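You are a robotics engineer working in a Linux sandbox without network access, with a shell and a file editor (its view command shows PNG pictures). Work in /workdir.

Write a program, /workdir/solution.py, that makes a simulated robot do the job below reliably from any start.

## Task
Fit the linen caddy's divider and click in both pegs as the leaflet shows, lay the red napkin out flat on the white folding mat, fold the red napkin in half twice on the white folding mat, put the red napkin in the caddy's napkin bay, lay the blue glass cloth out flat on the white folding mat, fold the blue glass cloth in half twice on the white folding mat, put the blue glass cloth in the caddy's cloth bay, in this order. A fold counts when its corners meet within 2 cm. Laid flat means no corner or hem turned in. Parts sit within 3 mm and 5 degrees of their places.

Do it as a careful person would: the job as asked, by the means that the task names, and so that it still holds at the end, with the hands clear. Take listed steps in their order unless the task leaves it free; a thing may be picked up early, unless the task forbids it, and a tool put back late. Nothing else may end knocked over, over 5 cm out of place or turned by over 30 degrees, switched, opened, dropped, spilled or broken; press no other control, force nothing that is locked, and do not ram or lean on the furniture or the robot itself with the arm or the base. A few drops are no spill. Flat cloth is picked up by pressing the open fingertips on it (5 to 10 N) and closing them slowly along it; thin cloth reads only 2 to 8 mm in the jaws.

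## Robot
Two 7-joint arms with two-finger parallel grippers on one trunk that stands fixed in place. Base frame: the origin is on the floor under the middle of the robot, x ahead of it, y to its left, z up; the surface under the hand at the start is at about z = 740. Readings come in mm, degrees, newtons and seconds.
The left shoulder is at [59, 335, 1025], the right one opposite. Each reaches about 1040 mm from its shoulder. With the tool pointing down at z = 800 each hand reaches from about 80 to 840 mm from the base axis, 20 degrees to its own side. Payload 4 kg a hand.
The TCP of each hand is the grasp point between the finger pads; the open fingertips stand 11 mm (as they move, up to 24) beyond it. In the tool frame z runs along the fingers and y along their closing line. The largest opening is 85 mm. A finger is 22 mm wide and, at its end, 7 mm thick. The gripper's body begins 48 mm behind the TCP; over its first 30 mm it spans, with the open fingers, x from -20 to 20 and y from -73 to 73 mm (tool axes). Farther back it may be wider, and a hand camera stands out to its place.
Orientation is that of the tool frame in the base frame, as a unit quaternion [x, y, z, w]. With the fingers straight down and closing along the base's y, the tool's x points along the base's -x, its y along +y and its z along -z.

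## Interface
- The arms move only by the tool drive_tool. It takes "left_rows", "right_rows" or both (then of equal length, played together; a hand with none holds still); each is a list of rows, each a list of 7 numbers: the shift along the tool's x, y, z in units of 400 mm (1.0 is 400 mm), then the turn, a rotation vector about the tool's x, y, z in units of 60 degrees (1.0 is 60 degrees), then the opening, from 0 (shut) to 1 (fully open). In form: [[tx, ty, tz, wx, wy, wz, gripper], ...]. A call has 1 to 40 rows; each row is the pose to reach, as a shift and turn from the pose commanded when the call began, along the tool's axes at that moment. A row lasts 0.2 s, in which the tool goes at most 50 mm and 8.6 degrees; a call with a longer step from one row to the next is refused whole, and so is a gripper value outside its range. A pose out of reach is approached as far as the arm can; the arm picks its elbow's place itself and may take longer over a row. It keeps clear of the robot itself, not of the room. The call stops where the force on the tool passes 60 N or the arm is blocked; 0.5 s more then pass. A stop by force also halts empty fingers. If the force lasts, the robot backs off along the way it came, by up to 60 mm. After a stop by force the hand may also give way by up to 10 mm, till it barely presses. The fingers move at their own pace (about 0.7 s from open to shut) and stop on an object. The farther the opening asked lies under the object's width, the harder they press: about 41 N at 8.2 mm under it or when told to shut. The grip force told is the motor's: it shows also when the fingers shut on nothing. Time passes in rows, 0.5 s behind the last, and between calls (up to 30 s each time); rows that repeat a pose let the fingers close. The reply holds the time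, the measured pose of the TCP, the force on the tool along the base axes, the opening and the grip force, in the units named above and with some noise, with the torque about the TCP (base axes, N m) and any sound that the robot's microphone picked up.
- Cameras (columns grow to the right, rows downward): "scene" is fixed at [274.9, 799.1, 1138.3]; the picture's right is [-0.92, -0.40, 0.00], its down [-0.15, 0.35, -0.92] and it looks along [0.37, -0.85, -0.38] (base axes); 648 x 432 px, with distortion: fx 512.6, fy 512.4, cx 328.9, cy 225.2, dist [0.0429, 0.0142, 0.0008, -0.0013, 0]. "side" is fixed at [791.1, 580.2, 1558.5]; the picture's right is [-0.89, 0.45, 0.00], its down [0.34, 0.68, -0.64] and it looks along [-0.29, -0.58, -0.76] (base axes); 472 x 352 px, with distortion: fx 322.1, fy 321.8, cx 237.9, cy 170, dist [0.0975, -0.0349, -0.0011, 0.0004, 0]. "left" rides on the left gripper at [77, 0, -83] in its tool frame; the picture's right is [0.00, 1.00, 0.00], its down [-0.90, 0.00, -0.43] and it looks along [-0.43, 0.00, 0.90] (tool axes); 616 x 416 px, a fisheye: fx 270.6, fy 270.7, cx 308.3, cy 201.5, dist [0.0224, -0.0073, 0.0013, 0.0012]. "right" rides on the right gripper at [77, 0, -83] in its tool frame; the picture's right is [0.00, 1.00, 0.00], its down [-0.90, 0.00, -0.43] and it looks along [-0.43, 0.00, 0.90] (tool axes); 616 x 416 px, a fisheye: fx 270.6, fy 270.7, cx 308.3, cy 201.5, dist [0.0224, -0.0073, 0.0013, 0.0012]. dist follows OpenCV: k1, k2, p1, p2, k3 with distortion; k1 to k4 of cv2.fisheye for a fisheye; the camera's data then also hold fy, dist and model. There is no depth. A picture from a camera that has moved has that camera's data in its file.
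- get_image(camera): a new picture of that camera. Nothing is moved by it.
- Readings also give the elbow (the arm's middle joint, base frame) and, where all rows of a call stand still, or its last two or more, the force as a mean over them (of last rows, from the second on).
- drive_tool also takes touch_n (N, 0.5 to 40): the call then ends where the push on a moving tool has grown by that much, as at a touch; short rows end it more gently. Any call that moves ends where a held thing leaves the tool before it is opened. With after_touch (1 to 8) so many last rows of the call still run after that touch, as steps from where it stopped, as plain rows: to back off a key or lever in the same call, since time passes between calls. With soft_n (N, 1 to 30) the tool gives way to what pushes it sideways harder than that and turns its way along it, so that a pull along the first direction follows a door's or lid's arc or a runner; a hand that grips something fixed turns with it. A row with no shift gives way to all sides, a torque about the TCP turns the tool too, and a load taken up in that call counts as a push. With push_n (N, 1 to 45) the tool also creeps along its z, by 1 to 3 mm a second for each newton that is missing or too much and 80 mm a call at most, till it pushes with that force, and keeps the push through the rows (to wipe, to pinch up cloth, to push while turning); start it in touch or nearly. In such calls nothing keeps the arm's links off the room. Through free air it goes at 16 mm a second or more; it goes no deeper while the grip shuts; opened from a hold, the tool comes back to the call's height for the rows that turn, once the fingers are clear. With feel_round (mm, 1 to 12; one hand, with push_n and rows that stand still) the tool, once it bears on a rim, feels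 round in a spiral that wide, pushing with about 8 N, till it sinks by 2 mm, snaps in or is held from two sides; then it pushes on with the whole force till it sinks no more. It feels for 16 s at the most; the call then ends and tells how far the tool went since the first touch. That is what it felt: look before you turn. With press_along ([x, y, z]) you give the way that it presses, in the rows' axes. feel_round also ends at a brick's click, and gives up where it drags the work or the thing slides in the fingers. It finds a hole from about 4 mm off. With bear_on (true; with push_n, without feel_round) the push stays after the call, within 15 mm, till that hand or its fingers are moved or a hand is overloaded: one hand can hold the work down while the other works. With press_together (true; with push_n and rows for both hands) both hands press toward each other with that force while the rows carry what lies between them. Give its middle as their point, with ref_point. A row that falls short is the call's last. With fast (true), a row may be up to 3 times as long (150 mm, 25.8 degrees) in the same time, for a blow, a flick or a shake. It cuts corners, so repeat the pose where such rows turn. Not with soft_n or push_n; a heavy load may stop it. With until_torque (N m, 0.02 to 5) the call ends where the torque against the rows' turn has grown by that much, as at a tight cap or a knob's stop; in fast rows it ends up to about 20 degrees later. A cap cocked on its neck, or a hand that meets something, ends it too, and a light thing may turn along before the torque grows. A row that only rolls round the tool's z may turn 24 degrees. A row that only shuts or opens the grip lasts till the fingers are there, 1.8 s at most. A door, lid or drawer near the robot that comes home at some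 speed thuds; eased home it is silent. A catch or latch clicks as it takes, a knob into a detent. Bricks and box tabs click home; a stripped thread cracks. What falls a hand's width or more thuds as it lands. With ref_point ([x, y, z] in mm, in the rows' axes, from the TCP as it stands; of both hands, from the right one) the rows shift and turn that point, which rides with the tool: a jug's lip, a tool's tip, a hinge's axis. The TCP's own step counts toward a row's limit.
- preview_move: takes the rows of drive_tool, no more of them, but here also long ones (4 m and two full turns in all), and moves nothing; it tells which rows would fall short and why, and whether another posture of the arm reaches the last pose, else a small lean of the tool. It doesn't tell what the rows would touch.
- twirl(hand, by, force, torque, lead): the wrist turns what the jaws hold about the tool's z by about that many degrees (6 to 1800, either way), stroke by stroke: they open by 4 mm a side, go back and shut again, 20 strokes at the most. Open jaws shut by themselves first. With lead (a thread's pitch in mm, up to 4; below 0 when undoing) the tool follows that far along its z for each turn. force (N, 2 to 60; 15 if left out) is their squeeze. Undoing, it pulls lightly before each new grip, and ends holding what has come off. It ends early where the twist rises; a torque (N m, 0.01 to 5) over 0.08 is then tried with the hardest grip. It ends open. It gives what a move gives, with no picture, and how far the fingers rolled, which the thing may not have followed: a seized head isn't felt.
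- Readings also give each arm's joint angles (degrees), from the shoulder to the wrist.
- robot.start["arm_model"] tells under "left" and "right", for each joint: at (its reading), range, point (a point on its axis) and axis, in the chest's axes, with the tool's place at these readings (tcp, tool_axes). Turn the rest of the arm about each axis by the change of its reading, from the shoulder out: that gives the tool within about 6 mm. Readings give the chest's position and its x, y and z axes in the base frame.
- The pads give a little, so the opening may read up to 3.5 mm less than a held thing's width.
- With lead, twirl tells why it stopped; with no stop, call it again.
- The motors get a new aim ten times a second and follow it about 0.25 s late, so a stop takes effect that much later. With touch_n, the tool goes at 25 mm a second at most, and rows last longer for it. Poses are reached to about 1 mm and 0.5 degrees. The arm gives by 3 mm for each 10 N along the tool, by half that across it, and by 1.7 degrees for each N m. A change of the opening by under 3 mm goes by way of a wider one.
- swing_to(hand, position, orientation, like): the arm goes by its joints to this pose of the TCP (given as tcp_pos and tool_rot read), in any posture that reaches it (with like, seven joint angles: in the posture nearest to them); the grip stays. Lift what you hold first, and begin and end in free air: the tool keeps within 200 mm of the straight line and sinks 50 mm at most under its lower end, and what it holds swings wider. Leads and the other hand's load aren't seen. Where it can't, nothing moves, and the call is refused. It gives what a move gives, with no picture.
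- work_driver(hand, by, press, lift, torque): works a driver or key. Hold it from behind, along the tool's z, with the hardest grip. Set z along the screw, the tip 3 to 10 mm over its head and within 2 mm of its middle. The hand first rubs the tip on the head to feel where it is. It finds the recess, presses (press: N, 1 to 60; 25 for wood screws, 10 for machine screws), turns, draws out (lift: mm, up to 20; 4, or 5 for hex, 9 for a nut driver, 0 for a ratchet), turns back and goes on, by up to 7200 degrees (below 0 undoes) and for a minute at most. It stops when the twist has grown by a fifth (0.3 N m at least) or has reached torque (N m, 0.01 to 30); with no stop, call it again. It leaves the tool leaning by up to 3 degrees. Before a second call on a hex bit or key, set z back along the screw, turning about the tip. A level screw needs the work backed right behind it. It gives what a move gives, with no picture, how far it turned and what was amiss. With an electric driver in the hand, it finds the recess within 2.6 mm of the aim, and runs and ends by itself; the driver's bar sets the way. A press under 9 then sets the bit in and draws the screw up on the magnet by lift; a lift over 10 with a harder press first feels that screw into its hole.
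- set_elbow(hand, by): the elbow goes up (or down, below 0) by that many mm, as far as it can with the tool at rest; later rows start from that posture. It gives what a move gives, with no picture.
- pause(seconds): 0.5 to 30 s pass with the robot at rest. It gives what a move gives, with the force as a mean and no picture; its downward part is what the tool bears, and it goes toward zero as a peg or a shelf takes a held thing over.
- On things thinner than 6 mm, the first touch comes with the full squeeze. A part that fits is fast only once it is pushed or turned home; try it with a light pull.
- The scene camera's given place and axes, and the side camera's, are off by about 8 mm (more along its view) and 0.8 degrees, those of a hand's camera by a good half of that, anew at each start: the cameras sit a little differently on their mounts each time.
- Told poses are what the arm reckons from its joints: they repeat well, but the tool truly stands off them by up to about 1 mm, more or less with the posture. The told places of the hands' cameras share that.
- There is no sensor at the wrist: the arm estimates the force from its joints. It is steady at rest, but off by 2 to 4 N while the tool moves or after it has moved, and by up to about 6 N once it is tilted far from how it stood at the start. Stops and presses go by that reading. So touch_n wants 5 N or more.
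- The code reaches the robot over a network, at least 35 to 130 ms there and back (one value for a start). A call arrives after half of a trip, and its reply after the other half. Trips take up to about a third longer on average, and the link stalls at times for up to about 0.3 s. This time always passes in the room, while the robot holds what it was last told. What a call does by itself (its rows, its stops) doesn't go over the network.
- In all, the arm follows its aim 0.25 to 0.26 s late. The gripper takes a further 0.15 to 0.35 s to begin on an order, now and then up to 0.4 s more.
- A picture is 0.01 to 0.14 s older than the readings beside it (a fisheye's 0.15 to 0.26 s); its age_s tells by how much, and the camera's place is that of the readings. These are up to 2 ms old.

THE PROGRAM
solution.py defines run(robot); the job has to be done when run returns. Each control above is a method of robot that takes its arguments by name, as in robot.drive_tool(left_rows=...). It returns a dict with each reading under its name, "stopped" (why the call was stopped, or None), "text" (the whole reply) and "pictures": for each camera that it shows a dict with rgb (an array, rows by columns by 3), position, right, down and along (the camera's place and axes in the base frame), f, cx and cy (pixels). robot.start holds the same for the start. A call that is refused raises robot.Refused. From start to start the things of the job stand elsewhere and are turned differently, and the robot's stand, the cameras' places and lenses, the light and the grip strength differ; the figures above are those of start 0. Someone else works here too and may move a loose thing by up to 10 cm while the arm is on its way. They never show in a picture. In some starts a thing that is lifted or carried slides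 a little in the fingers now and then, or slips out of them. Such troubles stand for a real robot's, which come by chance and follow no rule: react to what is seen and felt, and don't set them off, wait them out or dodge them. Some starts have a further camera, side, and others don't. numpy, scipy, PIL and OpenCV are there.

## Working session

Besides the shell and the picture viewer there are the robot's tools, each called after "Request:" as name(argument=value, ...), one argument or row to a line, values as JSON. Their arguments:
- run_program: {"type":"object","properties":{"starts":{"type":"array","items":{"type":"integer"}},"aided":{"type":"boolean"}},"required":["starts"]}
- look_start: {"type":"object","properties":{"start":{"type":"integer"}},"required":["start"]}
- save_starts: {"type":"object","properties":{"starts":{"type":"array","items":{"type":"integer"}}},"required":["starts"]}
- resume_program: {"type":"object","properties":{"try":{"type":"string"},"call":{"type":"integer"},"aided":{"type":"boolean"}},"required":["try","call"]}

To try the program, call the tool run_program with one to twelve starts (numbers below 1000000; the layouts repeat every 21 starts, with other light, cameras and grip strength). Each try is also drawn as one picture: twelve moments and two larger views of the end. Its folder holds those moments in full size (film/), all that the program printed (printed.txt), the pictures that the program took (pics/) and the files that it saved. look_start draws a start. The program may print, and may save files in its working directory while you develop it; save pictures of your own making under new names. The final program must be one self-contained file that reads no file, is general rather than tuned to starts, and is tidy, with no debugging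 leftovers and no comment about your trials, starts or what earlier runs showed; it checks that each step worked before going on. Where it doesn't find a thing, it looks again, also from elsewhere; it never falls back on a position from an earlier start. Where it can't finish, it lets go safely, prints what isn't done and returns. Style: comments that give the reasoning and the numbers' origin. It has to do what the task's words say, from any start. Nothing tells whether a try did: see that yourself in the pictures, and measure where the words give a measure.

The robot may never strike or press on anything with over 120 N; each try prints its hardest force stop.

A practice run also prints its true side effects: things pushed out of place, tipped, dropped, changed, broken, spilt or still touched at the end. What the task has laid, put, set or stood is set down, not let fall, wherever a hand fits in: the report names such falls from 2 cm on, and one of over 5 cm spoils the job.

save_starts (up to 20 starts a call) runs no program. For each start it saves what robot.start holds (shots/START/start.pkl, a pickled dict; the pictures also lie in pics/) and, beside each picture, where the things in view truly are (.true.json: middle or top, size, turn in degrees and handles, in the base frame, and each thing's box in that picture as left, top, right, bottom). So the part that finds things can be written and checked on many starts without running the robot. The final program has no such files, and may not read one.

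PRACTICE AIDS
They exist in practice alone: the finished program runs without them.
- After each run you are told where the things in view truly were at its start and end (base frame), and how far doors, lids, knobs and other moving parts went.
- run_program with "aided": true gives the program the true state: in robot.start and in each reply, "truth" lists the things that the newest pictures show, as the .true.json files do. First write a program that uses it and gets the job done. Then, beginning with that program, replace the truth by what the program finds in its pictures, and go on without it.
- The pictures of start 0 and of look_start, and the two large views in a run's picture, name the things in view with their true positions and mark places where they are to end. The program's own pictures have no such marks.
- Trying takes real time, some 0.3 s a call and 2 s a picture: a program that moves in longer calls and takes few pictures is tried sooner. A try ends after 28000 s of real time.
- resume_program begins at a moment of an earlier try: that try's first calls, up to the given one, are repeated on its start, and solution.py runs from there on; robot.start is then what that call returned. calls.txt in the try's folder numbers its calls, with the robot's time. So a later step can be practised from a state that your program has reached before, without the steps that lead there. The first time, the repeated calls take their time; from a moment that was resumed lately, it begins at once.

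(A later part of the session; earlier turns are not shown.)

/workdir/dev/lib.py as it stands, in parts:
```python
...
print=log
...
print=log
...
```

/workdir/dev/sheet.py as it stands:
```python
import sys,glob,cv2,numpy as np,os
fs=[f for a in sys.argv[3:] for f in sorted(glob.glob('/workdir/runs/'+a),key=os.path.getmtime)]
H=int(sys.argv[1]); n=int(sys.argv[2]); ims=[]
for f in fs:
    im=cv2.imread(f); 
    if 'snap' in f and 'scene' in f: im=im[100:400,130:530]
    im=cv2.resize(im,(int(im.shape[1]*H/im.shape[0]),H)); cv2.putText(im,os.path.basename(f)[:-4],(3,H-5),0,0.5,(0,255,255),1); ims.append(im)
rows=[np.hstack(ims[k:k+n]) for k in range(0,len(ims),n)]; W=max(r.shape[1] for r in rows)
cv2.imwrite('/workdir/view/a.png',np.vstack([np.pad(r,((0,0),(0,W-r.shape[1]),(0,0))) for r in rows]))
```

View /workdir/view/a.png

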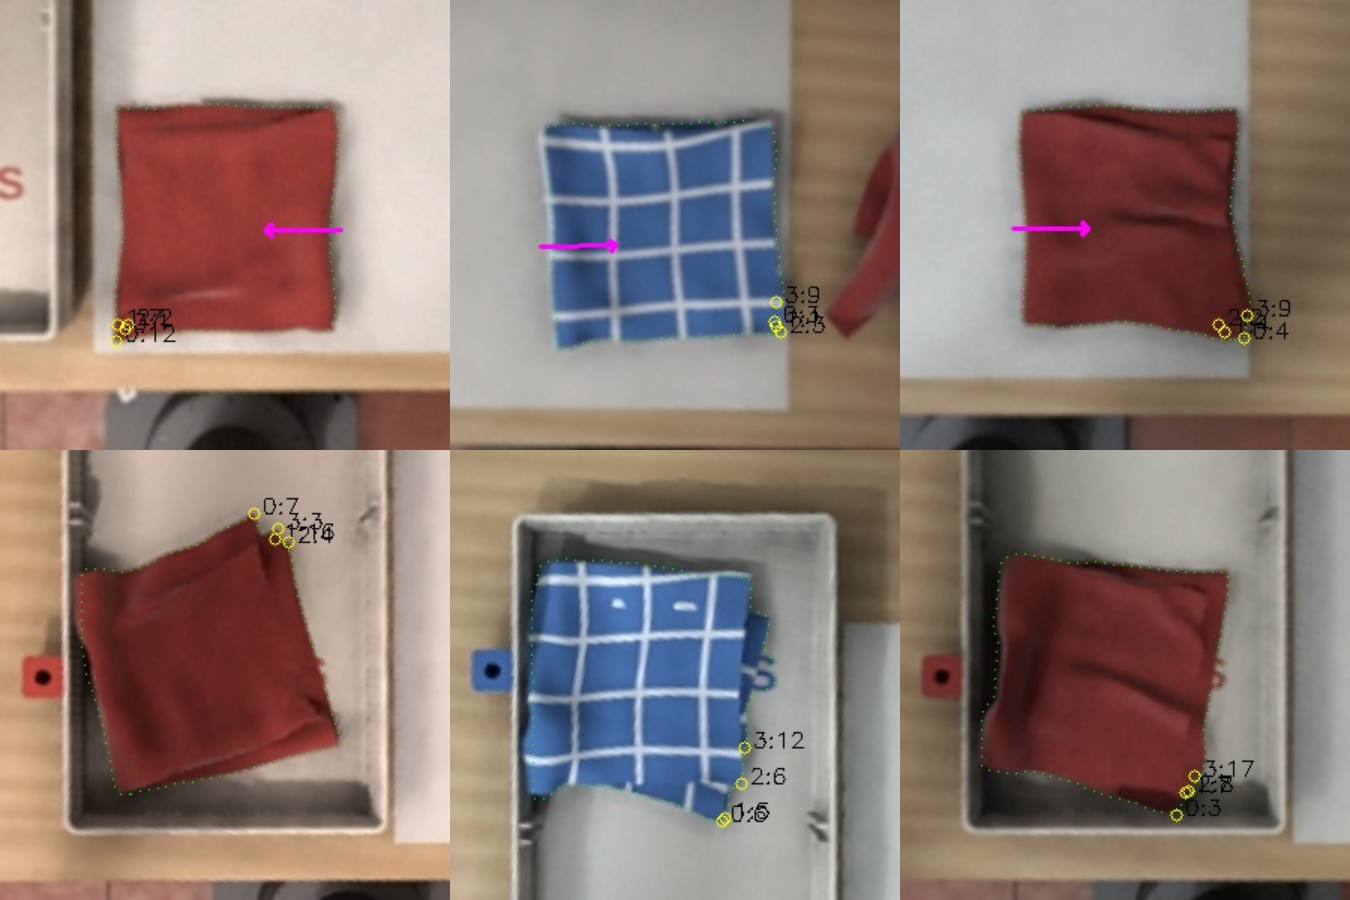

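```bash
cd /workdir; for s in 076_start3455 075_start3066 074_start2882; do echo == $s; awk '/held t/{f=1} f' runs/$s/log.txt | grep -v "CHECK\|^   q \|elbow" | head -14 | cut -c1-200; done; grep "stroke" runs/076*/log.txt | cut -c1-220; sed -n '/def travel/,/def raise_elbows/p' src/20_motion.py
```

```text
== 076_start3455
   held t326 l(ahead -30 in 25 z 7/1) r(ahead -23 in 26 z 11/3)
   laid t329 l(ahead -15 in 23 z 7/1) r(ahead -17 in 16 z 13/4)
  smoothed -24 [('l', 'lean0', 'z-2.6', 72.3, [2.0, -1.0, 10.0]), ('r', 'lean0', 'z-1.1', 71.2, [4.0, 4.0, 8.0])] 
   smoothed t344 l(ahead -9 in 29 z 2/1) r(ahead 19 in -17 z 16/5)
LOOK 12 red area 0.51 box [161.  318.2] whole True
  TRUTH  t=349 [[-144, -162, 2], [-148, 130, 1], [-141, 77, 2], [-171, -194, 5]] open 0.52 top 32 d [293, 53, 273, 41, 240, 325]
ONCE t=349 sides [135, 315, 155, 287] l(ahead -7 in 53 z 2/1) r(ahead 27 in -32 z 5/2) top 32
   overs [[41.0, 32.0], [20.0, -26.0]]
SETBACK the cloth has shifted
== 075_start3066
   held t335 l(ahead -19 in 20 z 27/3) r(ahead -22 in 10 z 6/17)
   laid t338 l(ahead -14 in 7 z 5/3) r(ahead -9 in 1 z 11/15)
  smoothed -22 [('l', 'lean0', 'z-4.1', 72.5, [4.0, -5.0, 8.0]), ('r', 'lean0', 'z-1.5', 71.0, [1.0, 4.0, 7.0])] 
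   smoothed t352 l(ahead 3 in -21 z 17/2) r(ahead 10 in 17 z 1/16)
  (left the tool, going on)
LOOK 11 red area 0.45 box [308.5 141.7] whole True
  TRUTH  t=359 [[-146, 141, 2], [-138, -151, 15], [-158, -109, 1], [-49, 124, 4]] open 0.45 top 33 d [293, 48, 258, 98, 251, 290]
ONCE t=359 sides [274, 125, 316, 141] l(ahead -97 in 17 z 4/2) r(ahead 20 in 42 z 1/15) top 33
   overs [[-1.0, -0.0], [1.0, 2.0]]
   draw l0 [-0.  1.] z-1.2 grown [0. 0.] t366 l(ahead -97 in 17 z 4/2) r(ahead 20 in 39 z 1/15)
   draw l0 [0. 1.] z-1.2 grown [0.5 0. ] t367 l(ahead -97 in 17 z 4/2) r(ahead 20 in 40 z 1/15)
   draw l0 [3. 1.] z-1.2 grown [0. 0.] t369 l(ahead -97 in 17 z 4/2) r(ahead 22 in 41 z 1/15)
   draw l0 [6. 2.] z-1.1 grown [1.5 0. ] t370 l(ahead -97 in 17 z 3/2) r(ahead 25 in 41 z 1/16)
   draw l0 [10.  2.] z-1.2 grown [2.5 0. ] t371 l(ahead -97 in 17 z 3/2) r(ahead 28 in 42 z 1/16)
== 074_start2882
   held t338 l(ahead -30 in 19 z 10/5) r(ahead -21 in 16 z 9/19)
   laid t342 l(ahead -31 in 17 z 11/5) r(ahead -6 in 9 z 14/19)
  smoothed 52 [('l', 'lean28', 'z-3.7', 71.5, [-4.0, -2.0, 7.0]), ('r', 'lean0', 'z-1.5', 70.8, [-4.0, 1.0, 8.0])] 
   smoothed t355 l(ahead 10 in -17 z 36/3) r(ahead 15 in 10 z 10/19)
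LOOK 11 blue area 0.36 box [150. 309.] whole False
  TRUTH  t=361 [[173, 153, 3], [80, -4, 1], [136, 140, 9], [74, 371, 16]] open 0.37 top 60 d [183, 155, 239, 239, 39, 376]
LOOK 12 blue area 0.40 box [152.  379.2] whole True
  TRUTH  t=364 [[173, 153, 3], [80, -4, 1], [136, 140, 9], [74, 371, 16]] open 0.37 top 60 d [183, 155, 239, 239, 39, 376]
ONCE t=364 sides [152, 379, 152, 379] l(ahead -100 in -218 z 16/3) r(ahead 55 in 145 z 9/1) top 60
   overs [[-74.0, 267.0], [35.0, -178.0]]
   share [92, 15]
   nudge end [('l', 'z8.8', [-1.0, -1.0, 1.0])]
   nudged [[-1, -262]] -> [[1, -4, -1], [-3, 6, 0], [0, -7, -2], [9, -268, 25]]
   nudge end [('r', 'z-2.3', [0.0, 3.0, 7.0])]
runs/076_start3342/log.txt:   stroke options [6, 18, 6, 18, 24, 33, 24, 33] left
runs/076_start3342/log.txt:   stroke end [('l', 'z-3.1', [-15.0, -13.0, 19.0], 'tilt37'), ('r', 'z-0.4', [25.0, 22.0, 7.0], 'tilt16')] 
runs/076_start3364/log.txt:   stroke options [3, 14, 3, 14, 17, 26, 17, 26] left
runs/076_start3364/log.txt:   stroke end [('l', 'z-2.1', [-1.0, 0.0, 10.0], 'tilt35'), ('r', 'z-2.3', [5.0, 3.0, 8.0], 'tilt7')] 
runs/076_start3364/log.txt:   stroke options [4, 15, 4, 15, 18, 28, 18, 28] left
runs/076_start3364/log.txt:   stroke end [('l', 'z-1.8', [-2.0, -1.0, 16.0], 'tilt35'), ('r', 'z-2.4', [6.0, 6.0, 12.0], 'tilt8')] 
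runs/076_start3410/log.txt:   stroke options [1, 22, 1, 18, 23, 32, 23, 32] right
runs/076_start3410/log.txt:   stroke end [('r', 'z-2.8', [-1.0, 3.0, 12.0], 'tilt36'), ('l', 'z0.0', [9.0, -7.0, 11.0], 'tilt1')] 
runs/076_start3433/log.txt:   stroke options [2, 13, 3, 14, 16, 22, 16, 22] left
runs/076_start3433/log.txt:   stroke end [('l', 'z-2.6', [-3.0, 3.0, 10.0], 'tilt35'), ('r', 'z-1.2', [6.0, 8.0, 7.0], 'tilt1')] 
    def travel(self, goals, rest=0, level=880.0):
        """Take hands to poses (place, axes, opening) over the top of everything on the table."""
        routes = {h: self.route(h, goal, level) for h, goal in goals.items()}
        orders = [[tuple(routes)]] + [[HANDS[:1], HANDS[1:]], [HANDS[1:], HANDS[:1]]] * (len(routes) == 2)

        def room(order):
            now, least = {h: self.pose(h) for h in HANDS}, 35
            for hands, k in itertools.product(order, range(7)):
                now.update({h: routes[h][k] for h in hands})
                least = min(least, self.gap(now['left'], now['right']))
            return least

        try:
            if any(self.wound(h) for h in routes):
                raise Unreached('an arm is wound up')
            for hands in max(orders, key=room):
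                self.go({h: routes[h] for h in hands}, rest=rest)
            return
        except Setback as trouble:
            print('travel:', trouble)  #DEV
            if not isinstance(trouble, Unreached):
                raise
        # The straight way leads past a joint's end or the other arm, so each arm goes by its joints.
        for hand, route in routes.items():
            if self.place(hand)[2] < level:
                self.drive({hand: [(self.place(hand) + rise * UP, *self.pose(hand)[1:]) for rise in (40, 80, 120)]})
        above = {h: (at(route[-2][0], max(route[-2][0][2], level + 60)), route[-2][1]) for h, route in routes.items()}
        if not self.swing_all(above):
            self.swing_all({h: self.parked(h)[:2] for h in HANDS if not self.holding(h) and self.place(h)[2] > level - 10})
            if not self.swing_all(above):
                raise Unreached('the arms find no way')
        self.go({h: route[-1:] for h, route in routes.items()}, rest=rest)

    def swing_all(self, poses):
        """An arm that finds the other one in its way tries again after that has gone."""
        waiting = list(poses)
        for hand in waiting + waiting[:-1]:
            if hand in waiting and self.swing(hand, *poses[hand]):
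                waiting.remove(hand)
        return not waiting

    def wound(self, hand):
        """Whether the shoulder or the wrist has flipped over, which leaves their joints little room."""
        return np.abs(self.state[hand + '_joint angles'])[[0, 2, 4]].max() > 125

    def parked(self, hand):
        """A pose out to the hand's own side, clear of everything that the other arm does."""
        side = 1 if hand == 'left' else -1
        return np.array([470.0, side * 530, 960]), tool(side * 20, 10), None

    def viewing(self, hand, target, height, yaws=None, back=0.0):
        """A pose whose camera looks at a target from `height`, from as little behind it as the arm allows."""
        arm = self.arm[hand]
        way = bearing(arm.outward(target))
        options = []
        for yaw in way + np.arange(-90, 91, 30) if yaws is None else yaws:
            for behind in back + np.arange(0, 1.1 * height, 20):
                # At a lean of 17 degrees, straight down lies in the middle of the picture's free part.
                axes = tool(yaw, 17 + np.degrees(np.arctan2(behind, height)))
                place = target + height * UP - behind * heading(yaw) - axes @ CAMERA
                options.append((min(arm.slack(place, axes), 20) - 0.05 * behind - 0.02 * abs(wrap(yaw - way)), place, axes))
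        return (*max(options, key=lambda option: option[0])[1:], None if self.holding(hand) else self.FULL)

    def push(self, hand, force, **options):
        """Push straight down from where the hand is."""
        return self.drive({hand: [self.pose(hand)] * 3}, push_n=force,
                          press_along=(self.axes(hand).T @ -UP).tolist(), **options)

    def swing(self, hand, place, axes):
        """Go by the joints into the elbow-up posture; False if the robot finds no way."""
        try:
            self.note(self.api.swing_to(hand=hand, position=[float(v) for v in place],
                                        orientation=Rotation.from_matrix(axes).as_quat().tolist(),
                                        like=self.arm[hand].posture(np.asarray(place, float), axes).tolist()))
        except self.api.Refused as e:
            print('swing refused', e)  #DEV
            return False
        return True
```

```bash
cd /workdir; for s in 3478 3523; do d=$(ls -d runs/076*$s); echo == $d; grep -v "CHECKPOINT\|^   q \|ways\|share\|elbow\| draw \|TRUTH  t\|nudge end\|smoothed\|mount\|TRUTH down" $d/log.txt | sed 's/^ [0-9]*:.*TRUTH hanging/ hanging/' | cut -c1-150; done; python3 dev/sheet.py 250 6 '076*3478/look*.jpg' '076*3523/look*.jpg'
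```

```text
== runs/076_start3478
empty {'left': 0.0, 'right': 0.0}
mat [ 447.4 -135.5  742.    -0.     0.    90. ] 0.71
sockets 0.55 [387.5 264.4 780. ] [586.7 264.1 780. ] 4
LOOK 1 blue area 0.22 box [175.1 151.3] whole True
 MOVE drag [0.95] [('c1', 7, 8, 'z-1')]
  pinched [('r', 'W32', 'lean0', 2.9)]  r:c1[0, 3, -9]
LOOK 2 blue area 0.51 box [353.6 182.5] whole True
 MOVE pair 0.44 cost 15 [0.08, 0.5] [('c3', 30, 85, 'z1'), ('c1', 19, 0, 'z-1')]
  pinched [('l', 'W52', 'lean0', 3.6), ('r', 'W52', 'lean0', 2.9)]  l:c2[16, -43, -14] r:c1[0, 0, 0]
 238:0.0(3.6 2.9) 248:-1.7(3.6 2.9) 258:-0.2(3.6 2.9) 268:-0.5(3.6 2.9) 278:0.4(3.6 2.9) 289:-0.1(3.6 2.9) 298:1.3(3.6 2.9) 307:2.2(3.6 2.9) 316:1.9(3
LOOK 3 blue area 0.41 box [149.1 321.6] whole True
 MOVE pair 0.54 cost 41 [0.95, 0.5] [('c1', -1, 1, 'z1'), ('c2', 88, 28, 'z1')]
  pinched [('l', 'W32', 'lean0', 2.3), ('r', 'W52', 'lean-24', 2.9)]  l:c1[0, 1, 0] r:c2[-15, -42, -30]
 hanging span 107 t=149 [[-25, 52, 81], [0, 52, 326], [-6, 37, 228], [-2, -124, 28]] open 0.12 top 348 d [246, 99, 257, 186, 148, 346]
  lay: held 22 [134.4 174.4] beyond False cost 12 flip True
LOOK 4 blue area 0.58 box [287.9 203.9] whole True
 MOVE pair 0.89 cost 58 [0.95, 0.95] [('c1', 11, -7, 'z11'), ('c0', 7, 2, 'z31')]
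  pinched [('l', 'W32', 'lean0', 2.3), ('r', 'W32', 'lean-3', 2.0)]  l:c1[-13, 0, 8] r:c0[8, 0, 16]
 hanging span 252 t=188 [[0, -129, 338], [-1, 120, 337], [-9, 147, 53], [3, -118, 40]] open 0.06 top 342 d [250, 285, 266, 298, 397, 381]
  lay: held 13 [ 2.4 37.6] beyond True cost 26 flip True
LOOK 5 blue area 1.04 box [281.  317.5] whole True
  flat? gaps [ 0.9  2.3 12.4  1.4] waves 12 short -1 area 1.04
  DEFECTS  c0FR(in -1 side -5 z 2 gap 2) c1FL(in 17 side 0 z 1 gap 12) c2NL(in -3 side 0 z 2 gap 1) c3NR(in -2 side -1 z 1 gap 1) d [259, 294, 278, 31
  square_up [[-13, -7], [-8, 5], [-17, 7], [-23, -5]]
  (left the tool, going on)
LOOK 6 blue area 0.36 box [296.  183.7] whole False
LOOK 7 blue area 0.71 box [317.  250.2] whole True
 MOVE drag [0.95] [('c3', -2, 1, 'z1')]
  pinched [('r', 'W32', 'lean0', 2.9)]  r:c3[-2, 1, 0]
LOOK 8 blue area 0.67 box [197.7 387.2] whole True
 MOVE pair 0.48 cost 16 [0.16, 0.95] [('c0', 77, -11, 'z1'), ('c3', 0, -4, 'z-1')]
  pinched [('l', 'W52', 'lean0', 7.5), ('r', 'W32', 'lean0', 2.3)]  l:c0[12, -31, -14] r:c3[5, 0, -1]
 222:0.0(7.5 2.3) 232:1.2(7.5 2.3) 243:0.9(7.5 2.3) 252:1.1(7.5 2.3) 263:1.8(7.5 2.3) 272:2.6(7.5 2.3)Laying out the blue cloth: it slid from the fing
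LOOK 9 blue area 0.68 box [208.9 380.3] whole True
SETBACK the blue cloth won't lie flat
== runs/076_start3523
empty {'left': 0.0, 'right': 0.0}
mat [447.   12.6 742.   -0.1   0.   90. ] 0.48
sockets 0.47 [388.2 413.8 780. ] [587.9 412.1 780. ] 2
LOOK 1 blue area 0.22 box [173.6 148.4] whole True
 MOVE drag [0.95] [('c2', 11, 8, 'z-1')]
  pinched [('r', 'W32', 'lean0', 3.2)]  r:c2[6, -6, -14]
LOOK 2 blue area 0.38 box [161.1 294.6] whole True
 MOVE pair 0.48 cost 13 [0.95, 0.95] [('c3', -4, 2, 'z1'), ('c1', 0, -5, 'z7')]
  pinched [('l', 'W32', 'lean0', 2.6), ('r', 'W32', 'lean0', 2.6)]  l:c3[4, -1, 0] l:c0[14, 9, -14] r:c1[6, 0, 8]
 hanging span 225 t=114 [[44, 15, 93], [0, -113, 334], [6, -55, 236], [0, 110, 328]] open 0.17 top 338 d [277, 114, 189, 257, 164, 224]
  lay: held 22 [15.6 55.6] beyond True cost 20 flip False
LOOK 3 blue area 0.54 box [261.7 295.1] whole True
 MOVE pair 0.72 cost 25 [0.95, 0.5] [('c0', 0, 7, 'z1'), ('c1', 69, -66, 'z7')]
  pinched [('l', 'W32', 'lean0', 6.7), ('r', 'W52', 'lean0', 2.9)]  l:c0[-7, -2, 7] r:c1[65, -19, -9]
 hanging span 283 t=160 [[0, 156, 329], [-2, -113, 256], [-46, -192, 179], [-27, 0, 100]] open 0.12 top 348 d [279, 118, 208, 278, 382, 194]
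  lay: held 31 [50.9 10.9] beyond True cost 24 flip True
LOOK 4 blue area 0.72 box [267.2 305.7] whole False
LOOK 5 blue area 0.74 box [283.9 292.2] whole True
 MOVE pair 0.95 cost 21 [0.95, 0.95] [('c3', 2, 4, 'z13'), ('c2', 0, 0, 'z5')]
  pinched [('l', 'W32', 'lean0', 1.9), ('r', 'W32', 'lean0', 1.6)]  l:c3[-7, 0, 13] r:c2[2, -1, -1]
 210:0.0(1.9 1.6) 220:0.5(1.9 1.6) 230:0.1(1.9 1.6) 240:0.3(1.9 1.6) 250:-0.4(1.9 1.6) 260:-0.1(1.9 1.6) 270:0.1(1.9 1.6) 280:0.8(1.9 1.6) 290:0.5(1.9
  TRUTH hanging span 190 t=214 [[-41, 48, 50], [21, 43, 4], [-8, 86, 108], [0, 105, 334]] open 0.16 top 339 d [78, 116, 226, 292, 76, 336]
  lay: held 12 [ 61. 101.] beyond False cost 18 flip True
LOOK 6 blue area 0.40 box [163.1 308.6] whole True
 MOVE pair 0.70 cost 31 [0.95, 0.5] [('c3', 1, 0, 'z14'), ('c0', 33, -28, 'z25')]
  pinched [('l', 'W32', 'lean0', 1.9), ('r', 'W52', 'lean0', 3.5)]  l:c3[0, 0, 5] r:c0[-35, -2, 15]
 hanging span 309 t=265 [[26, -96, 205], [6, -147, 269], [20, 3, 147], [-1, 158, 329]] open 0.18 top 351 d [84, 194, 240, 284, 115, 311]
  lay: held 22 [67.6 27.6] beyond True cost 69 flip True
LOOK 7 blue area 0.58 box [211.2 350. ] whole True
 MOVE pair 0.64 cost 19 [0.95, 0.28] [('c2', -1, 3, 'z8'), ('c1', 57, 15, 'z14')]
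  pinched [('l', 'W32', 'lean0', 1.9), ('r', 'W52', 'lean0', 2.6)]  l:c2[-6, 0, 8] r:c1[-16, -21, -1]
 hanging span 236 t=307 [[-29, -116, 93], [17, -102, 316], [0, 132, 330], [5, 97, 79]] open 0.1 top 348 d [228, 236, 253, 217, 344, 310]
  lay: held 17 [10. 50.] beyond True cost 23 flip True
LOOK 8 blue area 0.55 box [282.  302.4] whole True
SETBACK the blue cloth won't lie flat
```

View /workdir/view/a.png

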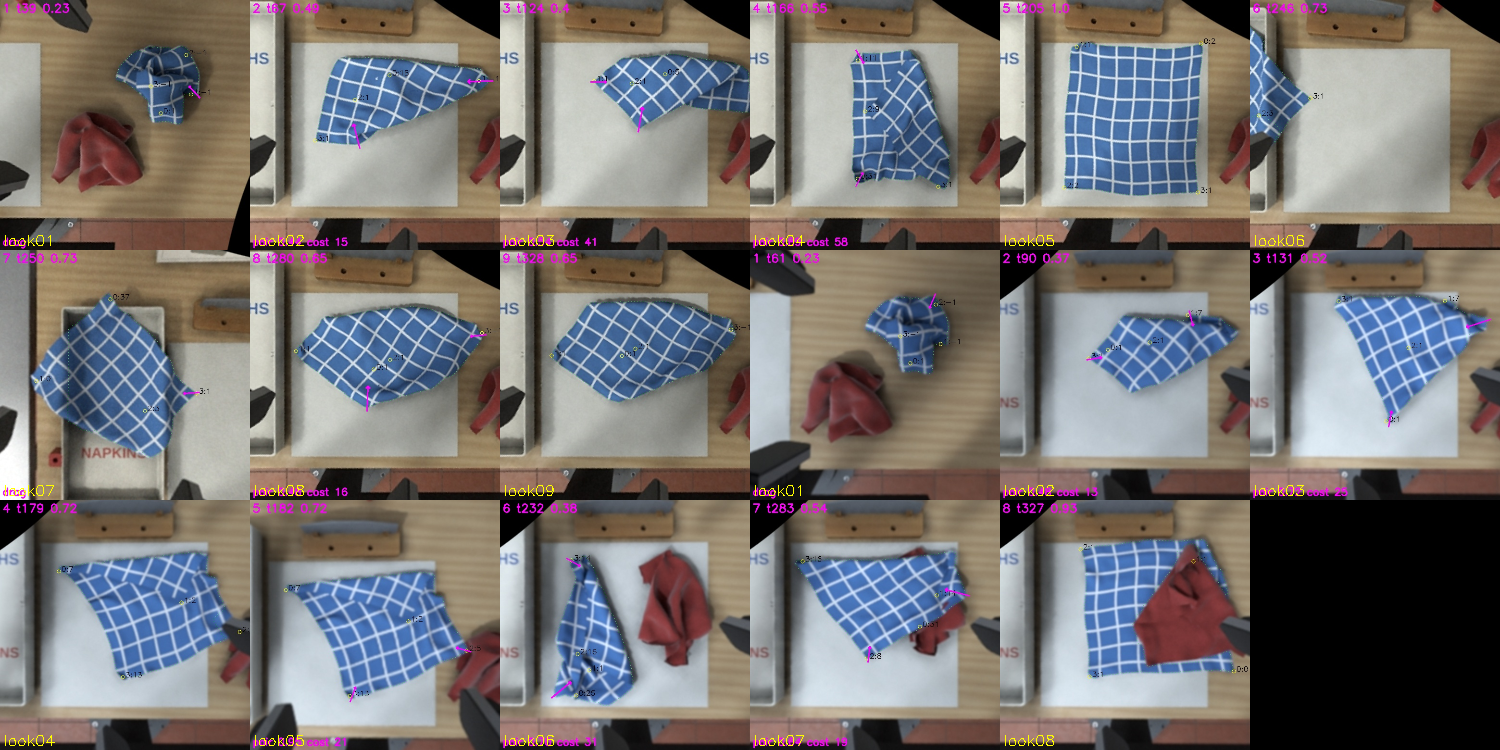

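```bash
cd /workdir; grep -h " draw " runs/07[4-6]*/log.txt | python3 -c "
import sys,re
cur=[]
def out():
    if len(cur)>2: print(cur[0][3],' | '.join('%s>%s'%(c[0],c[1]) for c in cur[1:]),' ',cur[0][2],'=>',cur[-1][2])
for l in sys.stdin:
    m=re.search(r'\[(.*?)\] z.* grown \[(.*?)\] t\d+ (.*)',l)
    if not m: continue
    p=[round(float(x)) for x in m.group(1).split()]; g=[float(x) for x in m.group(2).split()]
    s=m.group(3); four='L2-4' in s
    s=re.search(r'L2-4 (.*\]\])',s).group(1).replace(' ','') if four else ','.join(re.findall(r'ahead (-?\d+)',s))
    if max(map(abs,p))<=1 and g==[0,0] and (not cur or max(map(abs,cur[-1][4]))>1): out(); cur=[]
    cur.append((('%d,%d'%tuple(p)) if four else p[0],('%g,%g'%tuple(g)) if four else '%g'%g[0],s,4 if four else 2,p))
out()
" | sort -s -k1,1r | cut -c1-230 | head -42; grep -l "touch_n" dev/*.py | head -3; sed -n '/    def drive/,/    def between/p' src/20_motion.py
```

```text
4 2,1>0.5,0 | 6,4>1.5,0 | 9,6>4,1 | 10,10>6.5,3.5   [[-2,3],[1,1],[-10,-27]] => [[1,6],[8,6],[-1,-19]]
4 1,0>1,0 | 4,1>4,0.5   [[-3,2],[-297,6],[-293,-5]] => [[-4,5],[-299,6],[-294,-4]]
4 2,2>0,0 | 6,5>1.5,0.5 | 9,7>3.5,1.5 | 10,10>4.5,4   [[-13,0],[0,-2],[-16,-15]] => [[-9,5],[6,4],[-8,-6]]
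4 3,1>0.5,0 | 7,4>0,0.5 | 10,7>0.5,2 | 13,8>0,2.5 | 16,9>0,2.5 | 19,9>0,2.5 | 24,8>1,3 | 27,9>5,3.5   [[0,-5],[-13,-2],[-16,-17]] => [[3,-5],[4,2],[9,-11]]
4 0,2>0.5,0.5 | 0,5>0,2.5   [[10,1],[-3,-3],[-11,-12]] => [[10,3],[-3,0],[-11,-8]]
4 3,2>0.5,0 | 6,4>0.5,0 | 10,8>0.5,3 | 12,9>0.5,3.5 | 16,9>0.5,3.5 | 20,9>0.5,3.5 | 23,10>0.5,3 | 27,10>0.5,3.5   [[-11,3],[-14,-7],[-35,-8]] => [[-7,4],[-5,-4],[-11,0]]
4 0,1>1,0.5 | 3,1>1,0 | 7,1>2,0   [[-38,34],[-287,-49],[-288,5]] => [[-40,40],[-287,-49],[-288,5]]
4 0,0>0.5,1 | 4,1>0.5,2.5 | 8,1>4.5,7.5   [[-42,42],[-288,-49],[-289,5]] => [[-40,44],[-288,-46],[-288,5]]
4 3,2>0,1 | 6,4>0,1.5 | 10,8>0.5,2 | 13,9>2.5,2.5   [[-5,2],[-16,-4],[-14,-21]] => [[-2,3],[-10,-1],[0,-14]]
4 3,2>0,1.5 | 7,4>2.5,5   [[-2,26],[-14,26],[-26,24]] => [[1,29],[-9,30],[-20,27]]
4 4,0>0.5,1 | 5,0>0.5,1 | 9,1>0.5,1.5 | 11,1>1,1.5 | 15,1>2.5,1   [[-6,16],[-20,1],[-20,-22]] => [[-4,16],[-18,0],[-10,-23]]
4 4,3>0,0 | 8,7>1.5,1 | 11,10>1.5,2.5 | 14,11>1.5,4 | 18,12>2,5.5   [[4,25],[-13,12],[-16,11]] => [[5,26],[-5,19],[-5,20]]
4 3,3>0,0 | 7,7>1.5,2.5 | 10,8>1.5,4.5 | 14,9>1.5,6.5 | 17,9>1.5,7.5 | 20,9>1.5,7 | 23,9>1.5,7.5 | 28,9>2,8.5   [[2,37],[-17,34],[-24,40]] => [[2,38],[-7,37],[-2,44]]
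4 1,0>0.5,0 | 4,1>2.5,0   [[-6,-1],[-295,-5],[-294,-12]] => [[-6,2],[-295,-5],[-294,-12]]
4 1,0>0,0.5 | 3,1>2.5,1.5   [[-8,5],[-295,-5],[-294,-12]] => [[-8,5],[-296,-3],[-294,-12]]
4 3,1>0.5,0 | 7,5>0.5,0.5 | 10,8>0.5,4 | 13,9>0.5,5.5 | 17,9>2,5   [[-7,4],[-11,-11],[-39,-41]] => [[2,7],[1,-7],[-23,-32]]
4 3,2>0.5,1 | 6,5>0.5,1 | 9,8>1,1.5 | 13,12>2.5,2   [[-1,6],[3,-9],[-30,-38]] => [[-1,7],[5,-8],[-17,-27]]
4 3,3>1,0.5 | 6,5>13,0 | 7,8>13,1 | 7,12>13,2   [[11,-10],[31,-44],[0,-56]] => [[12,-9],[33,-41],[6,-48]]
4 3,1>0.5,0.5 | 6,4>2.5,0 | 7,6>4,1 | 7,9>4.5,3.5   [[1,1],[-13,-5],[-2,-24]] => [[1,3],[-8,3],[5,-14]]
4 3,1>0,0.5 | 6,4>0,0 | 10,7>0,2 | 13,9>0.5,4 | 17,10>4,6   [[-7,-1],[-13,-15],[-146,-123]] => [[2,3],[4,-8],[-135,-124]]
4 4,1>2.5,0 | 4,4>4,1 | 5,7>12,3   [[17,-10],[24,-26],[-122,-124]] => [[17,-8],[28,-19],[-117,-124]]
4 2,1>0,2 | 4,2>0.5,1.5 | 8,2>0.5,0 | 11,2>0.5,2 | 15,2>1,0.5 | 19,2>1,0 | 23,2>4.5,0.5   [[-6,-65],[56,-137],[-88,-153]] => [[-21,-56],[41,-129],[-101,-142]]
4 0,0>0,0 | 2,0>2,0.5   [[4,0],[-269,15],[-276,-3]] => [[5,2],[-269,15],[-276,-3]]
4 2,0>1.5,0.5 | 6,2>4.5,0.5 | 7,5>7,2.5   [[2,6],[3,-4],[-5,-28]] => [[2,8],[10,-2],[1,-23]]
4 2,0>1,0 | 5,2>1,0 | 9,6>2,1 | 10,10>1.5,1.5 | 11,13>2,1.5 | 11,16>4,4   [[8,4],[63,-98],[70,-90]] => [[8,6],[64,-98],[76,-88]]
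4 2,0>-0.5,0 | 5,2>2.5,4   [[6,2],[65,-51],[70,-16]] => [[5,1],[64,-51],[71,-15]]
4 0,0>0,0.5 | 0,3>1,2.5   [[-23,37],[-13,5],[-38,45]] => [[-23,37],[-13,6],[-37,47]]
4 2,1>0,7 | 5,1>2.5,19   [[-26,38],[-19,16],[-58,61]] => [[-26,38],[-16,15],[-52,62]]
4 2,0>1,0.5 | 6,0>4.5,0   [[5,-1],[-279,-1],[-291,5]] => [[5,3],[-279,-1],[-291,5]]
4 0,0>0,0 | 3,1>3.5,0.5   [[4,3],[-279,-1],[-291,5]] => [[4,3],[-280,2],[-291,5]]
4 3,1>0.5,0.5 | 7,4>0.5,0.5 | 10,7>0.5,1 | 14,11>1.5,2 | 17,12>4.5,2   [[2,2],[-13,-16],[-11,-36]] => [[3,3],[-4,-11],[6,-24]]
4 4,3>1,1 | 6,5>3,1 | 7,7>3.5,4   [[8,9],[19,-84],[-173,-103]] => [[12,11],[21,-82],[-170,-102]]
4 4,0>0,0 | 7,-1>-0.5,0 | 11,-1>0.5,0 | 14,-1>2,-0.5   [[-2,-3],[3,-5],[-1,9]] => [[-2,-3],[6,-4],[2,8]]
4 4,0>0,0.5 | 7,-1>0.5,0 | 10,-1>4,1   [[-1,-4],[-3,-17],[-2,5]] => [[-2,-4],[-2,-16],[3,5]]
4 1,0>2,0.5 | 0>0 | 1>0 | 4>0.5 | 8>1.5 | 11>5   [[1,5],[-276,-16],[-290,-11]] => -6,11
2 1>0 | 3>0 | 6>0.5 | 10>0 | 13>0.5 | 16>2   -3,-12 => 7,1
2 1>0.5 | 5>4   10,5 => 14,5
2 1>0 | 4>0 | 9>0 | 12>0.5 | 16>0 | 18>0 | 23>0.5 | 25>2   -21,-6 => 4,-7
2 1>0 | 4>1 | 7>0.5 | 11>4   5,-6 => 5,4
2 2>0.5 | 4>0.5 | 8>1 | 11>0.5 | 14>0.5 | 18>1 | 23>1 | 25>1   -28,-10 => -6,-7
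2 0>0 | 3>0.5 | 7>2   -5,-4 => -5,-1
2 2>0 | 5>0 | 8>0 | 12>0.5 | 15>0 | 18>0.5 | 22>0.5 | 26>3.5   -28,-20 => -3,-20
dev/base.py
dev/e3.py
dev/e51.py
    def drive(self, paths, **options):
        reply = self.note(self.api.drive_tool(**self.rows(paths), **options))
        self.asked.update({hand: path[-1][2] for hand, path in paths.items()})
        reply['short'] = any('out of reach' in key for key in reply)
        if reply['short']: print('SHORT', [(k, v) for k, v in reply.items() if 'out of reach' in k], {h[0]: np.round(reply[h + '_joint angles']).astype(int).tolist() for h in paths})  #DEV
        return reply

    @staticmethod
    def between(start, goal, count, arm=None):
```

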